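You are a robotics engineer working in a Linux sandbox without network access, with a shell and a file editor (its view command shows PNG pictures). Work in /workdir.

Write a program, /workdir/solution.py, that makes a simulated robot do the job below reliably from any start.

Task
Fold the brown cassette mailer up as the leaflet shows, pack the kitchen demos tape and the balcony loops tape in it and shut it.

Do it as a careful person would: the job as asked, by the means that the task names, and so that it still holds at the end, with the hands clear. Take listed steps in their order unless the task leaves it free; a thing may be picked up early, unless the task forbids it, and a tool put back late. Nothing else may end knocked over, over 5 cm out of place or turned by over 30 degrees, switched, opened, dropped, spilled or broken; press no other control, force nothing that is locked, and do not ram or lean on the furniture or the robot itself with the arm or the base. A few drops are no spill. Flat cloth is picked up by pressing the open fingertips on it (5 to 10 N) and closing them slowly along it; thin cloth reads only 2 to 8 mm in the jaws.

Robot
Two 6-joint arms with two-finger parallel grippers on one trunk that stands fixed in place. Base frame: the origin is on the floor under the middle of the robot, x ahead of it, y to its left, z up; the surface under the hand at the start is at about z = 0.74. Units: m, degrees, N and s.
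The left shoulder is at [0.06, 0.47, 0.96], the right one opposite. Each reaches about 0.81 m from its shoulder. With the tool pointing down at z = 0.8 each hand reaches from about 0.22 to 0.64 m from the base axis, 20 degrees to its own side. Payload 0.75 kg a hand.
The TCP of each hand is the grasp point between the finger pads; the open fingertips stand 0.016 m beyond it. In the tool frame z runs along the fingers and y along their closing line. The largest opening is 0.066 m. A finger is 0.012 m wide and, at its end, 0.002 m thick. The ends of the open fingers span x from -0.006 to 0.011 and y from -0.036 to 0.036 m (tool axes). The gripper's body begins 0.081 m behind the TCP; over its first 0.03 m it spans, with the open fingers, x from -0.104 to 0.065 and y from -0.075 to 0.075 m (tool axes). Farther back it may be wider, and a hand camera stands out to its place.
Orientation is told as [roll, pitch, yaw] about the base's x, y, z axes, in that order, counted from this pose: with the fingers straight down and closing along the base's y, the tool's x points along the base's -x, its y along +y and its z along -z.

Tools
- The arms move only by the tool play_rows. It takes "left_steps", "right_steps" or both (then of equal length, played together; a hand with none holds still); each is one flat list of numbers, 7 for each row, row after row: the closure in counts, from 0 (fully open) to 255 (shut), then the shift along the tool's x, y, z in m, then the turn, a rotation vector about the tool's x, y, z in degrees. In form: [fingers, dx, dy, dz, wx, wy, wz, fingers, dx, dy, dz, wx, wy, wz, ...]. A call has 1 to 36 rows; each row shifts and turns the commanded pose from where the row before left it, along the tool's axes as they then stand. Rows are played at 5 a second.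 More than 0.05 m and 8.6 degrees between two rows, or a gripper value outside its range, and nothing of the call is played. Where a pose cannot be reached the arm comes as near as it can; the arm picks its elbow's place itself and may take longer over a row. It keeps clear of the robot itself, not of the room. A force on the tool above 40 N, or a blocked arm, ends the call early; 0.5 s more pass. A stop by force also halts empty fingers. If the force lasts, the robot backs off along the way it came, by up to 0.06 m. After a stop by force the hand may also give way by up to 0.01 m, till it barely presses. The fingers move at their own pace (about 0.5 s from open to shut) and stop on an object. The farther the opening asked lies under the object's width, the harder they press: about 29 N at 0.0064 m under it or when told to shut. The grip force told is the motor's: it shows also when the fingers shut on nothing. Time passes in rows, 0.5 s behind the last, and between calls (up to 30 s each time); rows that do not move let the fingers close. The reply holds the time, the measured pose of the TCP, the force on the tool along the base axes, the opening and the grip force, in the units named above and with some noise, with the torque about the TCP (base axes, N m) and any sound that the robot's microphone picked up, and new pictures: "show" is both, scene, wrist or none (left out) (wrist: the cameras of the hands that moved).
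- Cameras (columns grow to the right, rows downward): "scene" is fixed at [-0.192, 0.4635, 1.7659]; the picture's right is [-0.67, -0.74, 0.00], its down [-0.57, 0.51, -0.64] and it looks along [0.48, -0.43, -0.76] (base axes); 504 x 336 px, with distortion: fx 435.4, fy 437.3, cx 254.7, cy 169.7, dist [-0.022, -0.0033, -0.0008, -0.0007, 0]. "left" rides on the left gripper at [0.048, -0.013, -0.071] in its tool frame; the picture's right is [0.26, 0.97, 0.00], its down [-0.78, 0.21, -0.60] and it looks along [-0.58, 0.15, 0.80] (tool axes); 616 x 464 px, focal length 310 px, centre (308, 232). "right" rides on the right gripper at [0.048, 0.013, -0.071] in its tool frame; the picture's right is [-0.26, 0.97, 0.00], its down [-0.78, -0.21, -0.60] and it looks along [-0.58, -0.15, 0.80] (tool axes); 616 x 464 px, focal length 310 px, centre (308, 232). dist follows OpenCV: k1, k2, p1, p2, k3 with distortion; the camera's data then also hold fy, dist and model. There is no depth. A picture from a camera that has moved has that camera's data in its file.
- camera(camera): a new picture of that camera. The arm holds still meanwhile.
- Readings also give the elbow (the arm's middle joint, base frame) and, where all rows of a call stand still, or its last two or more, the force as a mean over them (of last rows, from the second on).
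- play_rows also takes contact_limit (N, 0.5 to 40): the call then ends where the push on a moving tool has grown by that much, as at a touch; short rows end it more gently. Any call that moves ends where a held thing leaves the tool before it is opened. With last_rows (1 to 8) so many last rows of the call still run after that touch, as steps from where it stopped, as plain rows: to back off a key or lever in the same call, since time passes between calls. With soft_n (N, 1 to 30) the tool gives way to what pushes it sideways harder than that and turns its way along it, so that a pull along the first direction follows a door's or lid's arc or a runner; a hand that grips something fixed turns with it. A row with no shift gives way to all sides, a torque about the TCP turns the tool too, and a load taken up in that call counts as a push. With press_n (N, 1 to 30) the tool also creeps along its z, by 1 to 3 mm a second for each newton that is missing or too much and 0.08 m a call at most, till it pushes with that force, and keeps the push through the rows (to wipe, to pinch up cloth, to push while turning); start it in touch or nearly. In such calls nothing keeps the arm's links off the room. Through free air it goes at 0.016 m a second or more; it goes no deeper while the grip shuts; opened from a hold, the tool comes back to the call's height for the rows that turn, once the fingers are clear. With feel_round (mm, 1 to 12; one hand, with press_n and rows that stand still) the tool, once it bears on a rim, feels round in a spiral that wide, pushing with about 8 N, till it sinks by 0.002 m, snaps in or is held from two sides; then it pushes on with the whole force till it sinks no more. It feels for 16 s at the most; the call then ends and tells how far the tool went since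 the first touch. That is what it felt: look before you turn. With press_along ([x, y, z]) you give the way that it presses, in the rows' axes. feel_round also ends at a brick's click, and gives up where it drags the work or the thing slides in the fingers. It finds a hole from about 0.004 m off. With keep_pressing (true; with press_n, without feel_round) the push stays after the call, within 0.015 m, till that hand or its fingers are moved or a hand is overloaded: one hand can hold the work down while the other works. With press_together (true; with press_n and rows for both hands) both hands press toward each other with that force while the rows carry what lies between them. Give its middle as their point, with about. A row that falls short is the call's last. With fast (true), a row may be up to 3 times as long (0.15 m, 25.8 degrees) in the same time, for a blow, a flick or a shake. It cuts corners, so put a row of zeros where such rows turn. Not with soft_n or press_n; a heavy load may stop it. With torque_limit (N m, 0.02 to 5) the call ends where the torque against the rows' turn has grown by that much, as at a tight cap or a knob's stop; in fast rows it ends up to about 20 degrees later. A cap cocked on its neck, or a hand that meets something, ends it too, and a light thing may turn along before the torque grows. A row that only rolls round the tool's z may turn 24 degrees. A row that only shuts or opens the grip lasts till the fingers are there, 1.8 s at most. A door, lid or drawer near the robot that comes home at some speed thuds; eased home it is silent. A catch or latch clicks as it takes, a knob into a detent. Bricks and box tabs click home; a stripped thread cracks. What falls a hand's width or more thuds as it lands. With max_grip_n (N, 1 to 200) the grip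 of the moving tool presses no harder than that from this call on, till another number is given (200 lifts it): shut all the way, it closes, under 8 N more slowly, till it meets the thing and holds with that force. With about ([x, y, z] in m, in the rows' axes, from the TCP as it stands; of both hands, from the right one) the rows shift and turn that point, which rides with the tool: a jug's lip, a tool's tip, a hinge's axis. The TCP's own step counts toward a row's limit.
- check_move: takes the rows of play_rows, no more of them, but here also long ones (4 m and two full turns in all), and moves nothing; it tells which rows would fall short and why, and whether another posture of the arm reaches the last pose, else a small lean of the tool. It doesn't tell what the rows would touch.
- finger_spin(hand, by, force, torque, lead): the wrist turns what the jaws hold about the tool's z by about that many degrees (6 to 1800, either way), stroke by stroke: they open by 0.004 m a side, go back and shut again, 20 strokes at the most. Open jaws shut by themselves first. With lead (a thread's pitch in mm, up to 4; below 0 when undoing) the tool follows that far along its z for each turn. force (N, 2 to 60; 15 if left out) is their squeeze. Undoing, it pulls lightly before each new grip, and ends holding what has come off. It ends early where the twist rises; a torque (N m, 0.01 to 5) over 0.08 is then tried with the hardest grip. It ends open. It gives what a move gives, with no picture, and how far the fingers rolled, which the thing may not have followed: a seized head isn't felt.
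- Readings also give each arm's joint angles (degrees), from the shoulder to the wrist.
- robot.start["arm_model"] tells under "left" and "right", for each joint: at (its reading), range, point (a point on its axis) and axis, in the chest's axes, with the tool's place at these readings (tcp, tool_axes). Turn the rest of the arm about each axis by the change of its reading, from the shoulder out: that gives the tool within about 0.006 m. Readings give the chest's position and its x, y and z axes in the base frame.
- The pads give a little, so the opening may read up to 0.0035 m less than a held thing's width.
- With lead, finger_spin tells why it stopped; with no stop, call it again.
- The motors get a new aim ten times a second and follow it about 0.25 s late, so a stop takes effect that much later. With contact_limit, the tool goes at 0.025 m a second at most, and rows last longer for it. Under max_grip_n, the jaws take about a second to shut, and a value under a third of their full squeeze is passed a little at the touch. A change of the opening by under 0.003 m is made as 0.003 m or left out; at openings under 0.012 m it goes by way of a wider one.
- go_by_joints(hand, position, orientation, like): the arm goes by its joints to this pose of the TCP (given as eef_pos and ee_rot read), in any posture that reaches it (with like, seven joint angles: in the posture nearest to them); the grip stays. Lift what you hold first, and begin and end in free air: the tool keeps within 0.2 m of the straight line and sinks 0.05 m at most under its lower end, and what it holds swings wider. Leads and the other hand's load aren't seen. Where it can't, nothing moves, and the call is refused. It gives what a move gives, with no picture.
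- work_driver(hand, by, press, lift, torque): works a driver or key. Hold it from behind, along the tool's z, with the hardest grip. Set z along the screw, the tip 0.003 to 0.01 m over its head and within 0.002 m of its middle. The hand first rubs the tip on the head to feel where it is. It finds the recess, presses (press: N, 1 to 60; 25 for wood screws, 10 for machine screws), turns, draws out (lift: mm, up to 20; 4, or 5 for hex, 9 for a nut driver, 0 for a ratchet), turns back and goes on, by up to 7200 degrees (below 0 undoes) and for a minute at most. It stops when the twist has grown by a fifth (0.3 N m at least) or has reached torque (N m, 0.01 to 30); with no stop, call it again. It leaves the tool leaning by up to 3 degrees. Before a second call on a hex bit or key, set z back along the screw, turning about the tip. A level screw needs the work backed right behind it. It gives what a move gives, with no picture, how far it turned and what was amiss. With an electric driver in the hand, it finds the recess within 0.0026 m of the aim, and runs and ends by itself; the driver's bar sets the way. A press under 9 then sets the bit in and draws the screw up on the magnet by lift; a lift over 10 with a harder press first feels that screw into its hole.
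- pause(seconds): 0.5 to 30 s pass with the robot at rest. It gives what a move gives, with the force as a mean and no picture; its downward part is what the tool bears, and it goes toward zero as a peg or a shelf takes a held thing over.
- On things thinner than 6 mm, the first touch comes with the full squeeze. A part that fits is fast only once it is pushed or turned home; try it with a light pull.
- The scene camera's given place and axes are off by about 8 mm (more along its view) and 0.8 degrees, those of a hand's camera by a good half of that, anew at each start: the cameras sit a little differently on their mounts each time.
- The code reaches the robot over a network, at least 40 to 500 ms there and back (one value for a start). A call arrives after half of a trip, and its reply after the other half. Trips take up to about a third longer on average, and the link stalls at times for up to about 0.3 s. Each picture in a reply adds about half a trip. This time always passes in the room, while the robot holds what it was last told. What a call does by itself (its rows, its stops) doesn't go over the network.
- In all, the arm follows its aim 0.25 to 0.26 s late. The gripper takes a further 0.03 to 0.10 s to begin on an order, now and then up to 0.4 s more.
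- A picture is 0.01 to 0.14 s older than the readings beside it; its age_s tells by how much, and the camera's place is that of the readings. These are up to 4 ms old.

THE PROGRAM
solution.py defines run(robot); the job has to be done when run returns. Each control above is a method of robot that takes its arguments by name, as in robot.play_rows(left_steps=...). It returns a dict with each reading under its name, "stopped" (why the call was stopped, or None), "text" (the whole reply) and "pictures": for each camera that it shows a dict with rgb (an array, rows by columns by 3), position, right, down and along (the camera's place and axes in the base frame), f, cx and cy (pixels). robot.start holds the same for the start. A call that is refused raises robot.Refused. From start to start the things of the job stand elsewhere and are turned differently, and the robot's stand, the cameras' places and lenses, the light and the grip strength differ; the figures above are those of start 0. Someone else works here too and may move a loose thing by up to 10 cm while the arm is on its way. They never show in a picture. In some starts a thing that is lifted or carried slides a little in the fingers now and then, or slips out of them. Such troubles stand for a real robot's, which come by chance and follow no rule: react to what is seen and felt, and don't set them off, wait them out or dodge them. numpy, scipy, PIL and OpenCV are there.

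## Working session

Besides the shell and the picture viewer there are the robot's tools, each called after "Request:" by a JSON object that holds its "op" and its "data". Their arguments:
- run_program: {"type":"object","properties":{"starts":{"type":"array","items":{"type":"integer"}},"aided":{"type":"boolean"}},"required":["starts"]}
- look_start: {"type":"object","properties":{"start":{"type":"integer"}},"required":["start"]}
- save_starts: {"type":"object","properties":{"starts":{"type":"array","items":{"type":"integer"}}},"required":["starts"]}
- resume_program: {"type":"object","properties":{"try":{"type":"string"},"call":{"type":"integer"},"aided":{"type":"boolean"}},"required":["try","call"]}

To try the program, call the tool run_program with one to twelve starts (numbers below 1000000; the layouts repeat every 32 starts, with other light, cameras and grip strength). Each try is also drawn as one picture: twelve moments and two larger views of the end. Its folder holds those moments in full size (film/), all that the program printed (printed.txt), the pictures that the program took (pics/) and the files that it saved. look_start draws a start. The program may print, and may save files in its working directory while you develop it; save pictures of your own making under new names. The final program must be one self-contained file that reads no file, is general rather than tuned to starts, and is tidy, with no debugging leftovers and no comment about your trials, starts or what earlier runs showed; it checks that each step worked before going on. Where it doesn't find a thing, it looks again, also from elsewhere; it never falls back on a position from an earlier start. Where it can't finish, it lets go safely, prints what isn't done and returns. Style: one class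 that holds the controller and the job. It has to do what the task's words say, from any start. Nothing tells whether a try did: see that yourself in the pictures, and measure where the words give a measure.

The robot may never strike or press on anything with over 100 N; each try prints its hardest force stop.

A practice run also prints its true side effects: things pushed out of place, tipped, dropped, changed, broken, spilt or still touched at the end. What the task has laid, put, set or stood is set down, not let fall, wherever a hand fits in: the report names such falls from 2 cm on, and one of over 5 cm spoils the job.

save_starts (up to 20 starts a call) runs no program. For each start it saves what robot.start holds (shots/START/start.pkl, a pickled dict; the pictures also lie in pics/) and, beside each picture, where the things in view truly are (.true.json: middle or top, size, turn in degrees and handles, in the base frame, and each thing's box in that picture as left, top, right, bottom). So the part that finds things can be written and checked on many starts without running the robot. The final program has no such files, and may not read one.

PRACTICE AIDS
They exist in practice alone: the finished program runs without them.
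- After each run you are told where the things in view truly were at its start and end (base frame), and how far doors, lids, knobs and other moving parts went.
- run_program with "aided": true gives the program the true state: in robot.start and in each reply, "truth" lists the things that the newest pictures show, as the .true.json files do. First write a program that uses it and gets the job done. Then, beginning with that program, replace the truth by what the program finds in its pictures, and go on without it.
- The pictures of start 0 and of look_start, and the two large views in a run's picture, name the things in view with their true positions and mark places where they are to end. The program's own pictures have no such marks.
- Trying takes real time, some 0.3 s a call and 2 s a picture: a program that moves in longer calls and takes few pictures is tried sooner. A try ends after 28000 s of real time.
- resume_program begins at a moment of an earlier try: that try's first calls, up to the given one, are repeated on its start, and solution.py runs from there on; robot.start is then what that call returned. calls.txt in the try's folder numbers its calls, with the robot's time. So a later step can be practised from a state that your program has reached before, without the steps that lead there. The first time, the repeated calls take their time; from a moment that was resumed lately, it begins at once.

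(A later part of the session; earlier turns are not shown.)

Request:
{"op": "run_program", "data": {"starts": [113,116,118,119,120,125,69,70,74,75,77,104], "aided": true}}

```text
start 113: the program ran to its end; ended at 902 s after 316 calls; force stops 0; side effects: none; picture: runs/107_start113/film.png
truly, at the start (base frame, m): brown cassette mailer middle [0.285, 0.139, 0.741], turned -70.0 degrees; kitchen demos tape middle [0.367, -0.111, 0.784], turned -73.0 degrees; brown cassette mailer inside top [0.289, 0.14, 0.743], turned -70.0 degrees; balcony loops tape middle [0.391, -0.188, 0.784], turned -73.0 degrees; tape stand middle [0.379, -0.15, 0.753], turned -73.0 degrees; brown cassette mailer right inner wall middle [0.344, -0.027, 0.741], turned to 0.0 degrees (shut 90.0, open 0.0); brown cassette mailer right wall top middle [0.334, 0.003, 0.741], turned to 0.0 degrees (shut 90.0, open 0.0); brown cassette mailer right outer wall middle [0.323, 0.033, 0.741], turned to -0.0 degrees (shut 90.0, open 0.0); brown cassette mailer right front ear middle [0.244, 0.015, 0.741], turned to -0.0 degrees (shut 90.0, open 0.0); brown cassette mailer right back ear middle [0.395, 0.069, 0.741], turned to 0.0 degrees (shut 90.0, open 0.0); brown cassette mailer back wall middle [0.362, 0.166, 0.741], turned to -0.0 degrees (shut 90.0, open 0.0); brown cassette mailer left back ear middle [0.326, 0.263, 0.741], turned to 0.0 degrees (shut 90.0, open 0.0); brown cassette mailer left outer wall middle [0.247, 0.245, 0.741], turned to -0.0 degrees (shut 90.0, open 0.0); brown cassette mailer front wall middle [0.208, 0.112, 0.741], turned to 0.0 degrees (shut 90.0, open 0.0); brown cassette mailer lid middle [0.437, 0.193, 0.741], turned to -0.0 degrees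 (shut 90.0, open 0.0); brown cassette mailer left wall top middle [0.236, 0.275, 0.741], turned to 0.0 degrees (shut 90.0, open 0.0)
truly, at the end (base frame, m): brown cassette mailer middle [0.338, 0.135, 0.741], turned -96.0 degrees; kitchen demos tape middle [0.367, -0.111, 0.784], turned -73.0 degrees; brown cassette mailer inside top [0.342, 0.134, 0.743], turned -96.0 degrees; balcony loops tape middle [0.391, -0.188, 0.784], turned -73.0 degrees; brown cassette mailer tuck flap middle [0.398, 0.129, 0.926], turned to -0.0 degrees (shut 90.0, open 0.0); brown cassette mailer right lid wing middle [0.386, 0.036, 0.851], turned to -1.4 degrees (shut 90.0, open 0.0); brown cassette mailer left lid wing middle [0.404, 0.222, 0.851], turned to 0.7 degrees (shut 90.0, open 0.0); brown cassette mailer lid middle [0.395, 0.129, 0.85], turned to -0.2 degrees (shut 90.0, open 0.0); brown cassette mailer right wall top middle [0.33, 0.055, 0.8], turned to 88.0 degrees (shut 90.0, open 0.0); brown cassette mailer right outer wall middle [0.33, 0.052, 0.771], turned to 89.5 degrees (shut 90.0, open 0.0); brown cassette mailer left front ear middle [0.316, 0.219, 0.77], turned to 86.2 degrees (shut 90.0, open 0.0); brown cassette mailer right inner wall middle [0.33, 0.058, 0.771], turned to 92.2 degrees (shut 90.0, open 0.0); brown cassette mailer right front ear middle [0.3, 0.058, 0.77], turned to 89.4 degrees (shut 90.0, open 0.0); brown cassette mailer right back ear middle [0.36, 0.052, 0.77], turned to 89.4 degrees (shut 90.0, open 0.0); brown cassette mailer left back ear middle [0.377, 0.216, 0.77], turned to 78.7 degrees (shut 90.0, open 0.0); brown cassette mailer left inner wall middle [0.355, 0.31, 0.755], turned to 0.7 degrees (shut 90.0, open 0.0)
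truly, parts that move: brown cassette mailer right inner wall turns from 90 (shut) to 0 (open) degrees: 0 at the start, 0 to 110.4 on the way, 92.2 at the end; brown cassette mailer right wall top turns from 90 (shut) to 0 (open) degrees: 0 at the start, 0 to 99 on the way, 88 at the end; brown cassette mailer right outer wall turns from 90 (shut) to 0 (open) degrees: -0 at the start, -0 to 90.5 on the way, 89.5 at the end; brown cassette mailer right front ear turns from 90 (shut) to 0 (open) degrees: -0 at the start, -22.8 to 140.9 on the way, 89.4 at the end; brown cassette mailer right back ear turns from 90 (shut) to 0 (open) degrees: 0 at the start, 0 to 138 on the way, 89.4 at the end; brown cassette mailer back wall turns from 90 (shut) to 0 (open) degrees: -0 at the start, -0.1 to 131.1 on the way, 87.7 at the end; brown cassette mailer left back ear turns from 90 (shut) to 0 (open) degrees: 0 at the start, -21.8 to 133.5 on the way, 78.7 at the end; brown cassette mailer left outer wall turns from 90 (shut) to 0 (open) degrees: -0 at the start, -0 to 24.1 on the way, 7.9 at the end
0 setbacks; stopped by hook

start 116: the program ran to its end; ended at 908 s after 313 calls; force stops 0; side effects: none; picture: runs/107_start116/film.png
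truly, at the start (base frame, m): brown cassette mailer middle [0.36, -0.019, 0.741], turned -93.0 degrees; kitchen demos tape middle [0.441, -0.266, 0.784], turned -83.0 degrees; brown cassette mailer inside top [0.364, -0.019, 0.743], turned -93.0 degrees; balcony loops tape middle [0.451, -0.345, 0.784], turned -83.0 degrees; brown cassette mailer left outer wall middle [0.366, 0.093, 0.741], turned to -0.0 degrees (shut 90.0, open 0.0); brown cassette mailer left front ear middle [0.285, 0.088, 0.741], turned to -0.0 degrees (shut 90.0, open 0.0); brown cassette mailer front wall middle [0.279, -0.015, 0.741], turned to 0.0 degrees (shut 90.0, open 0.0); brown cassette mailer left wall top middle [0.367, 0.126, 0.741], turned to 0.0 degrees (shut 90.0, open 0.0); brown cassette mailer left back ear middle [0.445, 0.08, 0.741], turned to 0.0 degrees (shut 90.0, open 0.0); brown cassette mailer back wall middle [0.442, -0.023, 0.741], turned to -0.0 degrees (shut 90.0, open 0.0); brown cassette mailer left inner wall middle [0.369, 0.158, 0.741], turned to 0.0 degrees (shut 90.0, open 0.0); brown cassette mailer right outer wall middle [0.355, -0.131, 0.741], turned to -0.0 degrees (shut 90.0, open 0.0); brown cassette mailer right front ear middle [0.276, -0.118, 0.741], turned to -0.0 degrees (shut 90.0, open 0.0); brown cassette mailer left lid wing middle [0.526, 0.067, 0.741], turned to 0.0 degrees (shut 90.0, open 0.0); brown cassette mailer lid middle [0.522, -0.026, 0.741], turned to -0.0 degrees (shut 90.0, open 0.0); brown cassette mailer right back ear middle [0.436, -0.125, 0.741], turned to 0.0 degrees (shut 90.0, open 0.0)
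truly, at the end (base frame, m): brown cassette mailer middle [0.345, 0.129, 0.741], turned -94.0 degrees; kitchen demos tape middle [0.441, -0.266, 0.784], turned -83.0 degrees; brown cassette mailer inside top [0.349, 0.129, 0.743], turned -94.0 degrees; balcony loops tape middle [0.451, -0.345, 0.784], turned -83.0 degrees; brown cassette mailer tuck flap middle [0.398, 0.126, 0.927], turned to -0.0 degrees (shut 90.0, open 0.0); brown cassette mailer right lid wing middle [0.393, 0.033, 0.851], turned to -1.2 degrees (shut 90.0, open 0.0); brown cassette mailer left lid wing middle [0.404, 0.219, 0.851], turned to 1.1 degrees (shut 90.0, open 0.0); brown cassette mailer lid middle [0.398, 0.126, 0.85], turned to 0.8 degrees (shut 90.0, open 0.0); brown cassette mailer right wall top middle [0.34, 0.049, 0.799], turned to 91.7 degrees (shut 90.0, open 0.0); brown cassette mailer left front ear middle [0.32, 0.212, 0.77], turned to 87.8 degrees (shut 90.0, open 0.0); brown cassette mailer right outer wall middle [0.34, 0.046, 0.771], turned to 89.5 degrees (shut 90.0, open 0.0); brown cassette mailer right inner wall middle [0.34, 0.053, 0.771], turned to 87.6 degrees (shut 90.0, open 0.0); brown cassette mailer right front ear middle [0.309, 0.052, 0.77], turned to 89.4 degrees (shut 90.0, open 0.0); brown cassette mailer right back ear middle [0.37, 0.047, 0.769], turned to 89.4 degrees (shut 90.0, open 0.0); brown cassette mailer left back ear middle [0.383, 0.216, 0.769], turned to 67.9 degrees (shut 90.0, open 0.0); brown cassette mailer left inner wall middle [0.357, 0.305, 0.754], turned to 0.6 degrees (shut 90.0, open 0.0)
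truly, parts that move: brown cassette mailer left outer wall turns from 90 (shut) to 0 (open) degrees: -0 at the start, -0 to 24.1 on the way, 7.4 at the end; brown cassette mailer left front ear turns from 90 (shut) to 0 (open) degrees: -0 at the start, -28.6 to 147.7 on the way, 87.8 at the end; brown cassette mailer front wall turns from 90 (shut) to 0 (open) degrees: 0 at the start, 0 to 144.2 on the way, 88 at the end; brown cassette mailer left wall top turns from 90 (shut) to 0 (open) degrees: 0 at the start, 0 to 7.2 on the way, 0.7 at the end; brown cassette mailer left back ear turns from 90 (shut) to 0 (open) degrees: 0 at the start, -21.5 to 140.8 on the way, 67.9 at the end; brown cassette mailer back wall turns from 90 (shut) to 0 (open) degrees: -0 at the start, -0.1 to 132.9 on the way, 89.3 at the end; brown cassette mailer left inner wall turns from 90 (shut) to 0 (open) degrees: 0 at the start, 0 to 2.2 on the way, 0.6 at the end; brown cassette mailer right outer wall turns from 90 (shut) to 0 (open) degrees: -0 at the start, -0 to 90.5 on the way, 89.5 at the end
0 setbacks; stopped by hook

start 118: the program ran to its end; ended at 922 s after 320 calls; force stops 0; side effects: none; picture: runs/107_start118/film.png
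truly, at the start (base frame, m): brown cassette mailer middle [0.375, 0.14, 0.741], turned -84.0 degrees; kitchen demos tape middle [0.489, -0.126, 0.784], turned -89.0 degrees; brown cassette mailer inside top [0.379, 0.14, 0.743], turned -84.0 degrees; balcony loops tape middle [0.49, -0.206, 0.784], turned -89.0 degrees; tape stand middle [0.489, -0.166, 0.753], turned -89.0 degrees; brown cassette mailer right inner wall middle [0.394, -0.036, 0.741], turned to 0.0 degrees (shut 90.0, open 0.0); brown cassette mailer right wall top middle [0.391, -0.004, 0.741], turned to 0.0 degrees (shut 90.0, open 0.0); brown cassette mailer right outer wall middle [0.387, 0.028, 0.741], turned to -0.0 degrees (shut 90.0, open 0.0); brown cassette mailer right front ear middle [0.307, 0.029, 0.741], turned to -0.0 degrees (shut 90.0, open 0.0); brown cassette mailer right back ear middle [0.466, 0.046, 0.741], turned to 0.0 degrees (shut 90.0, open 0.0); brown cassette mailer front wall middle [0.295, 0.131, 0.741], turned to 0.0 degrees (shut 90.0, open 0.0); brown cassette mailer left front ear middle [0.285, 0.234, 0.741], turned to -0.0 degrees (shut 90.0, open 0.0); brown cassette mailer left outer wall middle [0.363, 0.252, 0.741], turned to -0.0 degrees (shut 90.0, open 0.0); brown cassette mailer back wall middle [0.456, 0.149, 0.741], turned to -0.0 degrees (shut 90.0, open 0.0); brown cassette mailer right lid wing middle [0.546, 0.065, 0.741], turned to 0.0 degrees (shut 90.0, open 0.0); brown cassette mailer left wall top middle [0.36, 0.284, 0.741], turned to 0.0 degrees (shut 90.0, open 0.0)
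truly, at the end (base frame, m): brown cassette mailer middle [0.343, 0.123, 0.741], turned -95.0 degrees; kitchen demos tape middle [0.489, -0.126, 0.784], turned -89.0 degrees; brown cassette mailer inside top [0.347, 0.123, 0.743], turned -95.0 degrees; balcony loops tape middle [0.49, -0.206, 0.784], turned -89.0 degrees; brown cassette mailer tuck flap middle [0.403, 0.118, 0.926], turned to -0.0 degrees (shut 90.0, open 0.0); brown cassette mailer right lid wing middle [0.391, 0.025, 0.851], turned to -1.3 degrees (shut 90.0, open 0.0); brown cassette mailer left lid wing middle [0.408, 0.211, 0.851], turned to 0.2 degrees (shut 90.0, open 0.0); brown cassette mailer lid middle [0.399, 0.118, 0.85], turned to -0.1 degrees (shut 90.0, open 0.0); brown cassette mailer right wall top middle [0.335, 0.043, 0.8], turned to 89.3 degrees (shut 90.0, open 0.0); brown cassette mailer left front ear middle [0.32, 0.208, 0.77], turned to 84.3 degrees (shut 90.0, open 0.0); brown cassette mailer right outer wall middle [0.335, 0.04, 0.771], turned to 89.5 degrees (shut 90.0, open 0.0); brown cassette mailer right inner wall middle [0.336, 0.047, 0.771], turned to 90.0 degrees (shut 90.0, open 0.0); brown cassette mailer right front ear middle [0.305, 0.046, 0.77], turned to 89.4 degrees (shut 90.0, open 0.0); brown cassette mailer right back ear middle [0.366, 0.04, 0.77], turned to 89.4 degrees (shut 90.0, open 0.0); brown cassette mailer left back ear middle [0.383, 0.208, 0.77], turned to 68.2 degrees (shut 90.0, open 0.0); brown cassette mailer left inner wall middle [0.359, 0.298, 0.754], turned to 0.5 degrees (shut 90.0, open 0.0)
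truly, parts that move: brown cassette mailer right inner wall turns from 90 (shut) to 0 (open) degrees: 0 at the start, 0 to 111.4 on the way, 90 at the end; brown cassette mailer right wall top turns from 90 (shut) to 0 (open) degrees: 0 at the start, 0 to 90.4 on the way, 89.3 at the end; brown cassette mailer right outer wall turns from 90 (shut) to 0 (open) degrees: -0 at the start, -0.2 to 90.5 on the way, 89.5 at the end; brown cassette mailer right front ear turns from 90 (shut) to 0 (open) degrees: -0 at the start, -23.7 to 144.5 on the way, 89.4 at the end; brown cassette mailer right back ear turns from 90 (shut) to 0 (open) degrees: 0 at the start, -0.8 to 131.1 on the way, 89.4 at the end; brown cassette mailer front wall turns from 90 (shut) to 0 (open) degrees: 0 at the start, 0 to 144.9 on the way, 87.9 at the end; brown cassette mailer left front ear turns from 90 (shut) to 0 (open) degrees: -0 at the start, -26.2 to 142.2 on the way, 84.3 at the end; brown cassette mailer left outer wall turns from 90 (shut) to 0 (open) degrees: -0 at the start, -0 to 24.4 on the way, 7.6 at the end
0 setbacks; stopped by hook

start 119: the program ran to its end; ended at 912 s after 340 calls; force stops 0; side effects: none; picture: runs/107_start119/film.png
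truly, at the start (base frame, m): brown cassette mailer middle [0.376, 0.086, 0.742], turned -119.0 degrees; kitchen demos tape middle [0.315, -0.143, 0.785], turned -67.0 degrees; brown cassette mailer inside top [0.38, 0.084, 0.743], turned -119.0 degrees; balcony loops tape middle [0.347, -0.216, 0.784], turned -67.0 degrees; brown cassette mailer front wall middle [0.305, 0.126, 0.742], turned to -0.0 degrees (shut 90.0, open 0.0); brown cassette mailer left front ear middle [0.357, 0.215, 0.742], turned to -0.0 degrees (shut 90.0, open 0.0); brown cassette mailer left outer wall middle [0.431, 0.184, 0.742], turned to -0.0 degrees (shut 90.0, open 0.0); brown cassette mailer right front ear middle [0.256, 0.035, 0.742], turned to -0.0 degrees (shut 90.0, open 0.0); brown cassette mailer left wall top middle [0.447, 0.212, 0.742], turned to 0.0 degrees (shut 90.0, open 0.0); brown cassette mailer right outer wall middle [0.321, -0.012, 0.742], turned to 0.0 degrees (shut 90.0, open 0.0); brown cassette mailer back wall middle [0.447, 0.046, 0.742], turned to 0.0 degrees (shut 90.0, open 0.0); tape stand middle [0.331, -0.179, 0.754], turned -67.0 degrees; brown cassette mailer left inner wall middle [0.463, 0.24, 0.742], turned to 0.0 degrees (shut 90.0, open 0.0); brown cassette mailer left back ear middle [0.496, 0.136, 0.742], turned to -0.0 degrees (shut 90.0, open 0.0); brown cassette mailer right wall top middle [0.305, -0.04, 0.742], turned to -0.1 degrees (shut 90.0, open 0.0); brown cassette mailer right inner wall middle [0.289, -0.068, 0.742], turned to -0.0 degrees (shut 90.0, open 0.0)
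truly, at the end (base frame, m): brown cassette mailer middle [0.344, 0.129, 0.741], turned -98.0 degrees; kitchen demos tape middle [0.315, -0.142, 0.784], turned -67.0 degrees; brown cassette mailer inside top [0.348, 0.129, 0.743], turned -98.0 degrees; balcony loops tape middle [0.346, -0.215, 0.784], turned -67.0 degrees; brown cassette mailer tuck flap middle [0.403, 0.121, 0.926], turned to -0.0 degrees (shut 90.0, open 0.0); brown cassette mailer right lid wing middle [0.388, 0.029, 0.851], turned to -1.3 degrees (shut 90.0, open 0.0); brown cassette mailer left lid wing middle [0.412, 0.214, 0.851], turned to 1.3 degrees (shut 90.0, open 0.0); brown cassette mailer lid middle [0.4, 0.122, 0.85], turned to -0.2 degrees (shut 90.0, open 0.0); brown cassette mailer right wall top middle [0.333, 0.05, 0.8], turned to 82.5 degrees (shut 90.0, open 0.0); brown cassette mailer right outer wall middle [0.332, 0.047, 0.771], turned to 89.5 degrees (shut 90.0, open 0.0); brown cassette mailer right inner wall middle [0.333, 0.054, 0.772], turned to 96.7 degrees (shut 90.0, open 0.0); brown cassette mailer right back ear middle [0.363, 0.046, 0.77], turned to 89.4 degrees (shut 90.0, open 0.0); brown cassette mailer left front ear middle [0.325, 0.214, 0.77], turned to 87.8 degrees (shut 90.0, open 0.0); brown cassette mailer right front ear middle [0.303, 0.054, 0.77], turned to 89.4 degrees (shut 90.0, open 0.0); brown cassette mailer left back ear middle [0.386, 0.208, 0.77], turned to 80.8 degrees (shut 90.0, open 0.0); brown cassette mailer left inner wall middle [0.368, 0.304, 0.754], turned to 0.4 degrees (shut 90.0, open 0.0)
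truly, parts that move: brown cassette mailer front wall turns from 90 (shut) to 0 (open) degrees: -0 at the start, -0 to 144.6 on the way, 88 at the end; brown cassette mailer left front ear turns from 90 (shut) to 0 (open) degrees: -0 at the start, -27.1 to 146.7 on the way, 87.8 at the end; brown cassette mailer left outer wall turns from 90 (shut) to 0 (open) degrees: -0 at the start, -0 to 23.9 on the way, 7.6 at the end; brown cassette mailer right front ear turns from 90 (shut) to 0 (open) degrees: -0 at the start, -22.8 to 145.1 on the way, 89.4 at the end; brown cassette mailer left wall top turns from 90 (shut) to 0 (open) degrees: 0 at the start, 0 to 7 on the way, 0.9 at the end; brown cassette mailer right outer wall turns from 90 (shut) to 0 (open) degrees: 0 at the start, 0 to 90.5 on the way, 89.5 at the end; brown cassette mailer back wall turns from 90 (shut) to 0 (open) degrees: 0 at the start, -0.1 to 133.2 on the way, 87.8 at the end; brown cassette mailer left inner wall turns from 90 (shut) to 0 (open) degrees: 0 at the start, 0 to 2.1 on the way, 0.4 at the end
0 setbacks; stopped by hook

start 120: the program ran to its end; ended at 931 s after 338 calls; force stops 0; side effects: none; picture: runs/107_start120/film.png
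truly, at the start (base frame, m): brown cassette mailer middle [0.323, 0.172, 0.741], turned -101.0 degrees; kitchen demos tape middle [0.374, -0.11, 0.784], turned -74.0 degrees; brown cassette mailer inside top [0.327, 0.172, 0.743], turned -101.0 degrees; balcony loops tape middle [0.396, -0.187, 0.784], turned -74.0 degrees; brown cassette mailer right inner wall middle [0.291, -0.001, 0.741], turned to 0.0 degrees (shut 90.0, open 0.0); brown cassette mailer right wall top middle [0.296, 0.03, 0.741], turned to 0.0 degrees (shut 90.0, open 0.0); tape stand middle [0.385, -0.148, 0.753], turned -74.0 degrees; brown cassette mailer right outer wall middle [0.302, 0.062, 0.741], turned to -0.0 degrees (shut 90.0, open 0.0); brown cassette mailer right back ear middle [0.383, 0.056, 0.741], turned to 0.0 degrees (shut 90.0, open 0.0); brown cassette mailer right front ear middle [0.225, 0.086, 0.741], turned to -0.0 degrees (shut 90.0, open 0.0); brown cassette mailer right lid wing middle [0.465, 0.051, 0.741], turned to 0.0 degrees (shut 90.0, open 0.0); brown cassette mailer back wall middle [0.403, 0.157, 0.741], turned to -0.0 degrees (shut 90.0, open 0.0); brown cassette mailer front wall middle [0.243, 0.187, 0.741], turned to 0.0 degrees (shut 90.0, open 0.0); brown cassette mailer left outer wall middle [0.344, 0.283, 0.741], turned to -0.0 degrees (shut 90.0, open 0.0); brown cassette mailer left front ear middle [0.264, 0.288, 0.741], turned to -0.0 degrees (shut 90.0, open 0.0); brown cassette mailer left back ear middle [0.421, 0.259, 0.741], turned to 0.0 degrees (shut 90.0, open 0.0)
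truly, at the end (base frame, m): brown cassette mailer middle [0.348, 0.128, 0.741], turned -95.0 degrees; kitchen demos tape middle [0.374, -0.11, 0.784], turned -74.0 degrees; brown cassette mailer inside top [0.352, 0.128, 0.743], turned -95.0 degrees; balcony loops tape middle [0.396, -0.187, 0.784], turned -74.0 degrees; brown cassette mailer tuck flap middle [0.407, 0.123, 0.926], turned to -0.0 degrees (shut 90.0, open 0.0); brown cassette mailer right lid wing middle [0.396, 0.03, 0.851], turned to -1.2 degrees (shut 90.0, open 0.0); brown cassette mailer left lid wing middle [0.412, 0.216, 0.851], turned to 1.3 degrees (shut 90.0, open 0.0); brown cassette mailer lid middle [0.404, 0.123, 0.85], turned to 0.4 degrees (shut 90.0, open 0.0); brown cassette mailer right wall top middle [0.341, 0.048, 0.8], turned to 89.7 degrees (shut 90.0, open 0.0); brown cassette mailer left front ear middle [0.325, 0.212, 0.77], turned to 86.6 degrees (shut 90.0, open 0.0); brown cassette mailer right outer wall middle [0.34, 0.045, 0.771], turned to 89.5 degrees (shut 90.0, open 0.0); brown cassette mailer right inner wall middle [0.341, 0.052, 0.771], turned to 89.5 degrees (shut 90.0, open 0.0); brown cassette mailer right front ear middle [0.31, 0.051, 0.77], turned to 89.4 degrees (shut 90.0, open 0.0); brown cassette mailer right back ear middle [0.371, 0.046, 0.77], turned to 89.4 degrees (shut 90.0, open 0.0); brown cassette mailer left back ear middle [0.386, 0.209, 0.77], turned to 80.9 degrees (shut 90.0, open 0.0); brown cassette mailer left inner wall middle [0.364, 0.304, 0.752], turned to 0.5 degrees (shut 90.0, open 0.0)
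truly, parts that move: brown cassette mailer right inner wall turns from 90 (shut) to 0 (open) degrees: 0 at the start, -0.2 to 113.9 on the way, 89.5 at the end; brown cassette mailer right wall top turns from 90 (shut) to 0 (open) degrees: 0 at the start, 0 to 90.4 on the way, 89.7 at the end; brown cassette mailer right outer wall turns from 90 (shut) to 0 (open) degrees: -0 at the start, -0 to 90.5 on the way, 89.5 at the end; brown cassette mailer right back ear turns from 90 (shut) to 0 (open) degrees: 0 at the start, -0.4 to 135 on the way, 89.4 at the end; brown cassette mailer right front ear turns from 90 (shut) to 0 (open) degrees: -0 at the start, -23.3 to 141.9 on the way, 89.4 at the end; brown cassette mailer right lid wing turns from 90 (shut) to 0 (open) degrees: 0 at the start, -2.2 to 0.5 on the way, -1.2 at the end; brown cassette mailer back wall turns from 90 (shut) to 0 (open) degrees: -0 at the start, -0.2 to 133.4 on the way, 87.8 at the end; brown cassette mailer front wall turns from 90 (shut) to 0 (open) degrees: 0 at the start, 0 to 144.8 on the way, 88 at the end
0 setbacks; stopped by hook

start 125: the program ran to its end; ended at 875 s after 314 calls; force stops 0; side effects: none; picture: runs/107_start125/film.png
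truly, at the start (base frame, m): brown cassette mailer middle [0.353, 0.184, 0.741], turned -122.0 degrees; kitchen demos tape middle [0.359, -0.129, 0.784], turned -97.0 degrees; brown cassette mailer inside top [0.357, 0.182, 0.743], turned -122.0 degrees; balcony loops tape middle [0.349, -0.208, 0.784], turned -97.0 degrees; tape stand middle [0.354, -0.169, 0.753], turned -97.0 degrees; brown cassette mailer right back ear middle [0.367, 0.054, 0.741], turned to 0.0 degrees (shut 90.0, open 0.0); brown cassette mailer left inner wall middle [0.446, 0.334, 0.741], turned to 0.0 degrees (shut 90.0, open 0.0); brown cassette mailer left wall top middle [0.429, 0.307, 0.741], turned to 0.0 degrees (shut 90.0, open 0.0); brown cassette mailer right inner wall middle [0.261, 0.033, 0.741], turned to 0.0 degrees (shut 90.0, open 0.0); brown cassette mailer right lid wing middle [0.442, 0.02, 0.741], turned to 0.0 degrees (shut 90.0, open 0.0); brown cassette mailer left outer wall middle [0.412, 0.28, 0.741], turned to -0.0 degrees (shut 90.0, open 0.0); brown cassette mailer right wall top middle [0.277, 0.061, 0.741], turned to 0.0 degrees (shut 90.0, open 0.0); brown cassette mailer left back ear middle [0.475, 0.23, 0.741], turned to 0.0 degrees (shut 90.0, open 0.0); brown cassette mailer right outer wall middle [0.294, 0.088, 0.741], turned to -0.0 degrees (shut 90.0, open 0.0); brown cassette mailer left front ear middle [0.339, 0.314, 0.741], turned to -0.0 degrees (shut 90.0, open 0.0); brown cassette mailer left lid wing middle [0.54, 0.179, 0.741], turned to 0.0 degrees (shut 90.0, open 0.0)
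truly, at the end (base frame, m): brown cassette mailer middle [0.345, 0.126, 0.741], turned -97.0 degrees; kitchen demos tape middle [0.359, -0.129, 0.784], turned -97.0 degrees; brown cassette mailer inside top [0.349, 0.126, 0.743], turned -97.0 degrees; balcony loops tape middle [0.349, -0.208, 0.784], turned -97.0 degrees; brown cassette mailer tuck flap middle [0.405, 0.119, 0.926], turned to -0.0 degrees (shut 90.0, open 0.0); brown cassette mailer right lid wing middle [0.391, 0.027, 0.851], turned to -1.4 degrees (shut 90.0, open 0.0); brown cassette mailer left lid wing middle [0.412, 0.212, 0.851], turned to 0.3 degrees (shut 90.0, open 0.0); brown cassette mailer lid middle [0.401, 0.119, 0.85], turned to -0.1 degrees (shut 90.0, open 0.0); brown cassette mailer right wall top middle [0.335, 0.047, 0.799], turned to 92.1 degrees (shut 90.0, open 0.0); brown cassette mailer right outer wall middle [0.335, 0.043, 0.771], turned to 89.5 degrees (shut 90.0, open 0.0); brown cassette mailer right inner wall middle [0.336, 0.05, 0.771], turned to 87.1 degrees (shut 90.0, open 0.0); brown cassette mailer right front ear middle [0.305, 0.05, 0.77], turned to 89.4 degrees (shut 90.0, open 0.0); brown cassette mailer right back ear middle [0.366, 0.043, 0.77], turned to 89.4 degrees (shut 90.0, open 0.0); brown cassette mailer left front ear middle [0.324, 0.21, 0.77], turned to 88.2 degrees (shut 90.0, open 0.0); brown cassette mailer left back ear middle [0.386, 0.206, 0.77], turned to 80.7 degrees (shut 90.0, open 0.0); brown cassette mailer left inner wall middle [0.366, 0.301, 0.755], turned to 0.6 degrees (shut 90.0, open 0.0)
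truly, parts that move: brown cassette mailer right back ear turns from 90 (shut) to 0 (open) degrees: 0 at the start, -0.5 to 134.7 on the way, 89.4 at the end; brown cassette mailer left inner wall turns from 90 (shut) to 0 (open) degrees: 0 at the start, 0 to 2.5 on the way, 0.6 at the end; brown cassette mailer left wall top turns from 90 (shut) to 0 (open) degrees: 0 at the start, 0 to 6.2 on the way, 0.5 at the end; brown cassette mailer right inner wall turns from 90 (shut) to 0 (open) degrees: 0 at the start, -0.2 to 108.4 on the way, 87.1 at the end; brown cassette mailer right lid wing turns from 90 (shut) to 0 (open) degrees: 0 at the start, -1.4 to 0.6 on the way, -1.4 at the end; brown cassette mailer left outer wall turns from 90 (shut) to 0 (open) degrees: -0 at the start, -0 to 24.9 on the way, 8.2 at the end; brown cassette mailer right wall top turns from 90 (shut) to 0 (open) degrees: 0 at the start, 0 to 99.3 on the way, 92.1 at the end; brown cassette mailer left back ear turns from 90 (shut) to 0 (open) degrees: 0 at the start, -21.7 to 138 on the way, 80.7 at the end
0 setbacks; stopped by hook

start 69: the program ran to its end; ended at 924 s after 309 calls; force stops 0; side effects: none; picture: runs/107_start69/film.png
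truly, at the start (base frame, m): brown cassette mailer middle [0.268, 0.118, 0.742], turned -62.0 degrees; kitchen demos tape middle [0.394, -0.117, 0.785], turned -97.0 degrees; brown cassette mailer inside top [0.271, 0.12, 0.743], turned -62.0 degrees; balcony loops tape middle [0.384, -0.197, 0.784], turned -97.0 degrees; brown cassette mailer back wall middle [0.34, 0.157, 0.742], turned to -0.1 degrees (shut 90.0, open 0.0); tape stand middle [0.389, -0.157, 0.754], turned -97.0 degrees; brown cassette mailer left back ear middle [0.29, 0.247, 0.742], turned to -0.0 degrees (shut 90.0, open 0.0); brown cassette mailer lid middle [0.41, 0.194, 0.742], turned to 0.0 degrees (shut 90.0, open 0.0); brown cassette mailer left outer wall middle [0.214, 0.217, 0.742], turned to -0.0 degrees (shut 90.0, open 0.0); brown cassette mailer right inner wall middle [0.351, -0.038, 0.742], turned to -0.1 degrees (shut 90.0, open 0.0); brown cassette mailer left lid wing middle [0.366, 0.277, 0.742], turned to -0.0 degrees (shut 90.0, open 0.0); brown cassette mailer right back ear middle [0.387, 0.065, 0.742], turned to -0.0 degrees (shut 90.0, open 0.0); brown cassette mailer right wall top middle [0.336, -0.01, 0.742], turned to -0.1 degrees (shut 90.0, open 0.0); brown cassette mailer left wall top middle [0.199, 0.246, 0.742], turned to 0.0 degrees (shut 90.0, open 0.0); brown cassette mailer front wall middle [0.196, 0.08, 0.742], turned to 0.0 degrees (shut 90.0, open 0.0); brown cassette mailer right outer wall middle [0.321, 0.019, 0.742], turned to 0.1 degrees (shut 90.0, open 0.0)
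truly, at the end (base frame, m): brown cassette mailer middle [0.343, 0.124, 0.741], turned -96.0 degrees; kitchen demos tape middle [0.395, -0.117, 0.784], turned -98.0 degrees; brown cassette mailer inside top [0.347, 0.123, 0.743], turned -96.0 degrees; balcony loops tape middle [0.384, -0.196, 0.784], turned -98.0 degrees; brown cassette mailer tuck flap middle [0.403, 0.118, 0.926], turned to -0.0 degrees (shut 90.0, open 0.0); brown cassette mailer right lid wing middle [0.391, 0.025, 0.851], turned to -1.4 degrees (shut 90.0, open 0.0); brown cassette mailer left lid wing middle [0.409, 0.211, 0.851], turned to 0.4 degrees (shut 90.0, open 0.0); brown cassette mailer lid middle [0.4, 0.118, 0.85], turned to -0.2 degrees (shut 90.0, open 0.0); brown cassette mailer right wall top middle [0.335, 0.044, 0.799], turned to 93.7 degrees (shut 90.0, open 0.0); brown cassette mailer right outer wall middle [0.335, 0.041, 0.771], turned to 89.5 degrees (shut 90.0, open 0.0); brown cassette mailer right inner wall middle [0.336, 0.048, 0.771], turned to 85.6 degrees (shut 90.0, open 0.0); brown cassette mailer left front ear middle [0.321, 0.208, 0.77], turned to 86.3 degrees (shut 90.0, open 0.0); brown cassette mailer right front ear middle [0.305, 0.047, 0.77], turned to 89.4 degrees (shut 90.0, open 0.0); brown cassette mailer right back ear middle [0.366, 0.041, 0.77], turned to 89.4 degrees (shut 90.0, open 0.0); brown cassette mailer left back ear middle [0.383, 0.205, 0.77], turned to 76.7 degrees (shut 90.0, open 0.0); brown cassette mailer left inner wall middle [0.361, 0.299, 0.754], turned to 0.7 degrees (shut 90.0, open 0.0)
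truly, parts that move: brown cassette mailer back wall turns from 90 (shut) to 0 (open) degrees: -0.1 at the start, -0.1 to 133 on the way, 87.8 at the end; brown cassette mailer left back ear turns from 90 (shut) to 0 (open) degrees: -0 at the start, -21.5 to 134.1 on the way, 76.7 at the end; brown cassette mailer lid turns from 90 (shut) to 0 (open) degrees: 0 at the start, -0.2 to 0.6 on the way, -0.2 at the end; brown cassette mailer left outer wall turns from 90 (shut) to 0 (open) degrees: -0 at the start, -0 to 23 on the way, 7 at the end; brown cassette mailer right inner wall turns from 90 (shut) to 0 (open) degrees: -0.1 at the start, -0.2 to 108.7 on the way, 85.6 at the end; brown cassette mailer left lid wing turns from 90 (shut) to 0 (open) degrees: -0 at the start, -0 to 0.6 on the way, 0.4 at the end; brown cassette mailer right back ear turns from 90 (shut) to 0 (open) degrees: -0 at the start, -0.9 to 136.9 on the way, 89.4 at the end; brown cassette mailer right wall top turns from 90 (shut) to 0 (open) degrees: -0.1 at the start, -0.1 to 98.8 on the way, 93.7 at the end
0 setbacks; stopped by hook

start 70: the program ran to its end; ended at 880 s after 312 calls; force stops 0; side effects: none; picture: runs/107_start70/film.png
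truly, at the start (base frame, m): brown cassette mailer middle [0.353, 0.012, 0.741], turned -100.0 degrees; kitchen demos tape middle [0.482, -0.216, 0.784], turned -97.0 degrees; brown cassette mailer inside top [0.357, 0.011, 0.743], turned -100.0 degrees; balcony loops tape middle [0.472, -0.295, 0.784], turned -97.0 degrees; brown cassette mailer right inner wall middle [0.324, -0.162, 0.741], turned to 0.0 degrees (shut 90.0, open 0.0); brown cassette mailer right wall top middle [0.329, -0.131, 0.741], turned to 0.0 degrees (shut 90.0, open 0.0); tape stand middle [0.477, -0.255, 0.753], turned -97.0 degrees; brown cassette mailer right outer wall middle [0.334, -0.099, 0.741], turned to -0.0 degrees (shut 90.0, open 0.0); brown cassette mailer right back ear middle [0.415, -0.103, 0.741], turned to 0.0 degrees (shut 90.0, open 0.0); brown cassette mailer right front ear middle [0.257, -0.076, 0.741], turned to -0.0 degrees (shut 90.0, open 0.0); brown cassette mailer right lid wing middle [0.497, -0.107, 0.741], turned to 0.0 degrees (shut 90.0, open 0.0); brown cassette mailer left outer wall middle [0.372, 0.123, 0.741], turned to -0.0 degrees (shut 90.0, open 0.0); brown cassette mailer left front ear middle [0.292, 0.127, 0.741], turned to -0.0 degrees (shut 90.0, open 0.0); brown cassette mailer left wall top middle [0.378, 0.155, 0.741], turned to 0.0 degrees (shut 90.0, open 0.0); brown cassette mailer front wall middle [0.273, 0.026, 0.741], turned to -0.0 degrees (shut 90.0, open 0.0); brown cassette mailer left back ear middle [0.45, 0.1, 0.741], turned to 0.0 degrees (shut 90.0, open 0.0)
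truly, at the end (base frame, m): brown cassette mailer middle [0.348, 0.128, 0.741], turned -95.0 degrees; kitchen demos tape middle [0.482, -0.216, 0.784], turned -97.0 degrees; brown cassette mailer inside top [0.352, 0.128, 0.743], turned -95.0 degrees; balcony loops tape middle [0.472, -0.295, 0.784], turned -97.0 degrees; brown cassette mailer tuck flap middle [0.407, 0.122, 0.926], turned to -0.0 degrees (shut 90.0, open 0.0); brown cassette mailer right lid wing middle [0.396, 0.03, 0.851], turned to -1.3 degrees (shut 90.0, open 0.0); brown cassette mailer left lid wing middle [0.413, 0.215, 0.851], turned to 1.1 degrees (shut 90.0, open 0.0); brown cassette mailer lid middle [0.404, 0.123, 0.85], turned to -0.1 degrees (shut 90.0, open 0.0); brown cassette mailer right wall top middle [0.34, 0.048, 0.799], turned to 92.5 degrees (shut 90.0, open 0.0); brown cassette mailer right outer wall middle [0.34, 0.045, 0.771], turned to 89.5 degrees (shut 90.0, open 0.0); brown cassette mailer right inner wall middle [0.34, 0.052, 0.771], turned to 86.8 degrees (shut 90.0, open 0.0); brown cassette mailer left front ear middle [0.325, 0.212, 0.77], turned to 85.4 degrees (shut 90.0, open 0.0); brown cassette mailer right front ear middle [0.31, 0.051, 0.77], turned to 89.4 degrees (shut 90.0, open 0.0); brown cassette mailer right back ear middle [0.37, 0.045, 0.77], turned to 89.4 degrees (shut 90.0, open 0.0); brown cassette mailer left back ear middle [0.386, 0.209, 0.77], turned to 79.8 degrees (shut 90.0, open 0.0); brown cassette mailer left inner wall middle [0.364, 0.303, 0.756], turned to 0.6 degrees (shut 90.0, open 0.0)
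truly, parts that move: brown cassette mailer right inner wall turns from 90 (shut) to 0 (open) degrees: 0 at the start, -0.1 to 110.9 on the way, 86.8 at the end; brown cassette mailer right wall top turns from 90 (shut) to 0 (open) degrees: 0 at the start, -0.1 to 95.3 on the way, 92.5 at the end; brown cassette mailer right outer wall turns from 90 (shut) to 0 (open) degrees: -0 at the start, -0 to 90.5 on the way, 89.5 at the end; brown cassette mailer right back ear turns from 90 (shut) to 0 (open) degrees: 0 at the start, -0.9 to 135.1 on the way, 89.4 at the end; brown cassette mailer right front ear turns from 90 (shut) to 0 (open) degrees: -0 at the start, -23.5 to 140.3 on the way, 89.4 at the end; brown cassette mailer right lid wing turns from 90 (shut) to 0 (open) degrees: 0 at the start, -1.4 to 0.2 on the way, -1.3 at the end; brown cassette mailer left outer wall turns from 90 (shut) to 0 (open) degrees: -0 at the start, -0 to 24.5 on the way, 8.4 at the end; brown cassette mailer left front ear turns from 90 (shut) to 0 (open) degrees: -0 at the start, -29.3 to 146.5 on the way, 85.4 at the end
0 setbacks; stopped by hook

start 74: the program ran to its end; ended at 922 s after 313 calls; force stops 0; side effects: none; picture: runs/107_start74/film.png
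truly, at the start (base frame, m): brown cassette mailer middle [0.319, 0.04, 0.741], turned -63.0 degrees; kitchen demos tape middle [0.377, -0.227, 0.784], turned -94.0 degrees; brown cassette mailer inside top [0.323, 0.042, 0.743], turned -63.0 degrees; balcony loops tape middle [0.372, -0.307, 0.784], turned -94.0 degrees; brown cassette mailer back wall middle [0.392, 0.077, 0.741], turned to -0.0 degrees (shut 90.0, open 0.0); brown cassette mailer left back ear middle [0.343, 0.168, 0.741], turned to 0.0 degrees (shut 90.0, open 0.0); brown cassette mailer left outer wall middle [0.267, 0.14, 0.741], turned to -0.0 degrees (shut 90.0, open 0.0); brown cassette mailer lid middle [0.462, 0.114, 0.741], turned to -0.0 degrees (shut 90.0, open 0.0); brown cassette mailer front wall middle [0.247, 0.003, 0.741], turned to 0.0 degrees (shut 90.0, open 0.0); brown cassette mailer right back ear middle [0.437, -0.015, 0.741], turned to 0.0 degrees (shut 90.0, open 0.0); brown cassette mailer right outer wall middle [0.371, -0.06, 0.741], turned to -0.0 degrees (shut 90.0, open 0.0); brown cassette mailer left wall top middle [0.253, 0.169, 0.741], turned to 0.0 degrees (shut 90.0, open 0.0); brown cassette mailer left lid wing middle [0.42, 0.197, 0.741], turned to 0.0 degrees (shut 90.0, open 0.0); brown cassette mailer left front ear middle [0.201, 0.095, 0.741], turned to -0.0 degrees (shut 90.0, open 0.0); brown cassette mailer right lid wing middle [0.506, 0.031, 0.741], turned to 0.0 degrees (shut 90.0, open 0.0); brown cassette mailer right wall top middle [0.385, -0.089, 0.741], turned to 0.0 degrees (shut 90.0, open 0.0)
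truly, at the end (base frame, m): brown cassette mailer middle [0.345, 0.123, 0.741], turned -95.0 degrees; kitchen demos tape middle [0.377, -0.227, 0.784], turned -94.0 degrees; brown cassette mailer inside top [0.349, 0.123, 0.743], turned -95.0 degrees; balcony loops tape middle [0.372, -0.307, 0.784], turned -94.0 degrees; brown cassette mailer tuck flap middle [0.396, 0.119, 0.927], turned to -0.0 degrees (shut 90.0, open 0.0); brown cassette mailer right lid wing middle [0.388, 0.026, 0.851], turned to -1.4 degrees (shut 90.0, open 0.0); brown cassette mailer left lid wing middle [0.405, 0.211, 0.851], turned to 0.2 degrees (shut 90.0, open 0.0); brown cassette mailer lid middle [0.396, 0.119, 0.85], turned to -0.5 degrees (shut 90.0, open 0.0); brown cassette mailer right wall top middle [0.337, 0.044, 0.8], turned to 89.7 degrees (shut 90.0, open 0.0); brown cassette mailer left front ear middle [0.322, 0.207, 0.77], turned to 86.2 degrees (shut 90.0, open 0.0); brown cassette mailer right outer wall middle [0.337, 0.04, 0.771], turned to 89.5 degrees (shut 90.0, open 0.0); brown cassette mailer right inner wall middle [0.338, 0.047, 0.771], turned to 89.6 degrees (shut 90.0, open 0.0); brown cassette mailer right front ear middle [0.307, 0.047, 0.77], turned to 89.4 degrees (shut 90.0, open 0.0); brown cassette mailer left back ear middle [0.383, 0.207, 0.769], turned to 72.4 degrees (shut 90.0, open 0.0); brown cassette mailer left inner wall middle [0.362, 0.299, 0.754], turned to 0.7 degrees (shut 90.0, open 0.0); brown cassette mailer left wall top middle [0.359, 0.267, 0.749], turned to 0.7 degrees (shut 90.0, open 0.0)
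truly, parts that move: brown cassette mailer back wall turns from 90 (shut) to 0 (open) degrees: -0 at the start, -0.1 to 132.6 on the way, 90.7 at the end; brown cassette mailer left back ear turns from 90 (shut) to 0 (open) degrees: 0 at the start, -20.4 to 137.4 on the way, 72.4 at the end; brown cassette mailer left outer wall turns from 90 (shut) to 0 (open) degrees: -0 at the start, -0 to 23.2 on the way, 7 at the end; brown cassette mailer lid turns from 90 (shut) to 0 (open) degrees: -0 at the start, -0.6 to 0.5 on the way, -0.5 at the end; brown cassette mailer front wall turns from 90 (shut) to 0 (open) degrees: 0 at the start, -0.5 to 142.9 on the way, 88 at the end; brown cassette mailer right back ear turns from 90 (shut) to 0 (open) degrees: 0 at the start, 0 to 133.5 on the way, 89.5 at the end; brown cassette mailer right outer wall turns from 90 (shut) to 0 (open) degrees: -0 at the start, -0.3 to 90.5 on the way, 89.5 at the end; brown cassette mailer left wall top turns from 90 (shut) to 0 (open) degrees: 0 at the start, 0 to 5.9 on the way, 0.7 at the end
0 setbacks; stopped by hook

start 75: the program ran to its end; ended at 906 s after 322 calls; force stops 0; side effects: none; picture: runs/107_start75/film.png
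truly, at the start (base frame, m): brown cassette mailer middle [0.369, 0.19, 0.741], turned -56.0 degrees; kitchen demos tape middle [0.341, -0.12, 0.784], turned -80.0 degrees; brown cassette mailer inside top [0.372, 0.192, 0.743], turned -56.0 degrees; balcony loops tape middle [0.355, -0.198, 0.784], turned -80.0 degrees; tape stand middle [0.348, -0.159, 0.753], turned -80.0 degrees; brown cassette mailer back wall middle [0.436, 0.236, 0.741], turned to -0.0 degrees (shut 90.0, open 0.0); brown cassette mailer front wall middle [0.302, 0.144, 0.741], turned to 0.0 degrees (shut 90.0, open 0.0); brown cassette mailer left outer wall middle [0.306, 0.283, 0.741], turned to -0.0 degrees (shut 90.0, open 0.0); brown cassette mailer right outer wall middle [0.432, 0.097, 0.741], turned to -0.0 degrees (shut 90.0, open 0.0); brown cassette mailer left back ear middle [0.377, 0.32, 0.741], turned to 0.0 degrees (shut 90.0, open 0.0); brown cassette mailer left front ear middle [0.245, 0.23, 0.741], turned to -0.0 degrees (shut 90.0, open 0.0); brown cassette mailer right back ear middle [0.493, 0.15, 0.741], turned to 0.0 degrees (shut 90.0, open 0.0); brown cassette mailer right front ear middle [0.36, 0.06, 0.741], turned to -0.0 degrees (shut 90.0, open 0.0); brown cassette mailer left wall top middle [0.288, 0.31, 0.741], turned to 0.0 degrees (shut 90.0, open 0.0); brown cassette mailer right wall top middle [0.45, 0.07, 0.741], turned to 0.0 degrees (shut 90.0, open 0.0); brown cassette mailer lid middle [0.502, 0.281, 0.741], turned to -0.0 degrees (shut 90.0, open 0.0)
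truly, at the end (base frame, m): brown cassette mailer middle [0.352, 0.127, 0.741], turned -96.0 degrees; kitchen demos tape middle [0.341, -0.12, 0.784], turned -80.0 degrees; brown cassette mailer inside top [0.355, 0.127, 0.743], turned -96.0 degrees; balcony loops tape middle [0.355, -0.198, 0.784], turned -80.0 degrees; brown cassette mailer tuck flap middle [0.411, 0.121, 0.926], turned to -0.0 degrees (shut 90.0, open 0.0); brown cassette mailer right lid wing middle [0.397, 0.029, 0.851], turned to 0.4 degrees (shut 90.0, open 0.0); brown cassette mailer left lid wing middle [0.418, 0.214, 0.851], turned to 1.3 degrees (shut 90.0, open 0.0); brown cassette mailer lid middle [0.408, 0.121, 0.85], turned to 0.2 degrees (shut 90.0, open 0.0); brown cassette mailer right wall top middle [0.343, 0.048, 0.8], turned to 88.0 degrees (shut 90.0, open 0.0); brown cassette mailer right outer wall middle [0.342, 0.044, 0.771], turned to 89.5 degrees (shut 90.0, open 0.0); brown cassette mailer left front ear middle [0.33, 0.21, 0.77], turned to 90.2 degrees (shut 90.0, open 0.0); brown cassette mailer right inner wall middle [0.343, 0.052, 0.771], turned to 91.3 degrees (shut 90.0, open 0.0); brown cassette mailer right front ear middle [0.312, 0.051, 0.77], turned to 89.4 degrees (shut 90.0, open 0.0); brown cassette mailer right back ear middle [0.373, 0.044, 0.77], turned to 89.4 degrees (shut 90.0, open 0.0); brown cassette mailer left back ear middle [0.392, 0.208, 0.77], turned to 78.5 degrees (shut 90.0, open 0.0); brown cassette mailer left inner wall middle [0.371, 0.302, 0.754], turned to 0.4 degrees (shut 90.0, open 0.0)
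truly, parts that move: brown cassette mailer back wall turns from 90 (shut) to 0 (open) degrees: -0 at the start, -0.1 to 132.1 on the way, 87.7 at the end; brown cassette mailer front wall turns from 90 (shut) to 0 (open) degrees: 0 at the start, 0 to 143.2 on the way, 87.9 at the end; brown cassette mailer left outer wall turns from 90 (shut) to 0 (open) degrees: -0 at the start, -0 to 23.6 on the way, 7.2 at the end; brown cassette mailer right outer wall turns from 90 (shut) to 0 (open) degrees: -0 at the start, -0 to 90.5 on the way, 89.5 at the end; brown cassette mailer left back ear turns from 90 (shut) to 0 (open) degrees: 0 at the start, -21.8 to 133.9 on the way, 78.5 at the end; brown cassette mailer left front ear turns from 90 (shut) to 0 (open) degrees: -0 at the start, -28.5 to 150.5 on the way, 90.2 at the end; brown cassette mailer right back ear turns from 90 (shut) to 0 (open) degrees: 0 at the start, -0.6 to 135.1 on the way, 89.4 at the end; brown cassette mailer right front ear turns from 90 (shut) to 0 (open) degrees: -0 at the start, -14.2 to 142.5 on the way, 89.4 at the end
0 setbacks; stopped by hook

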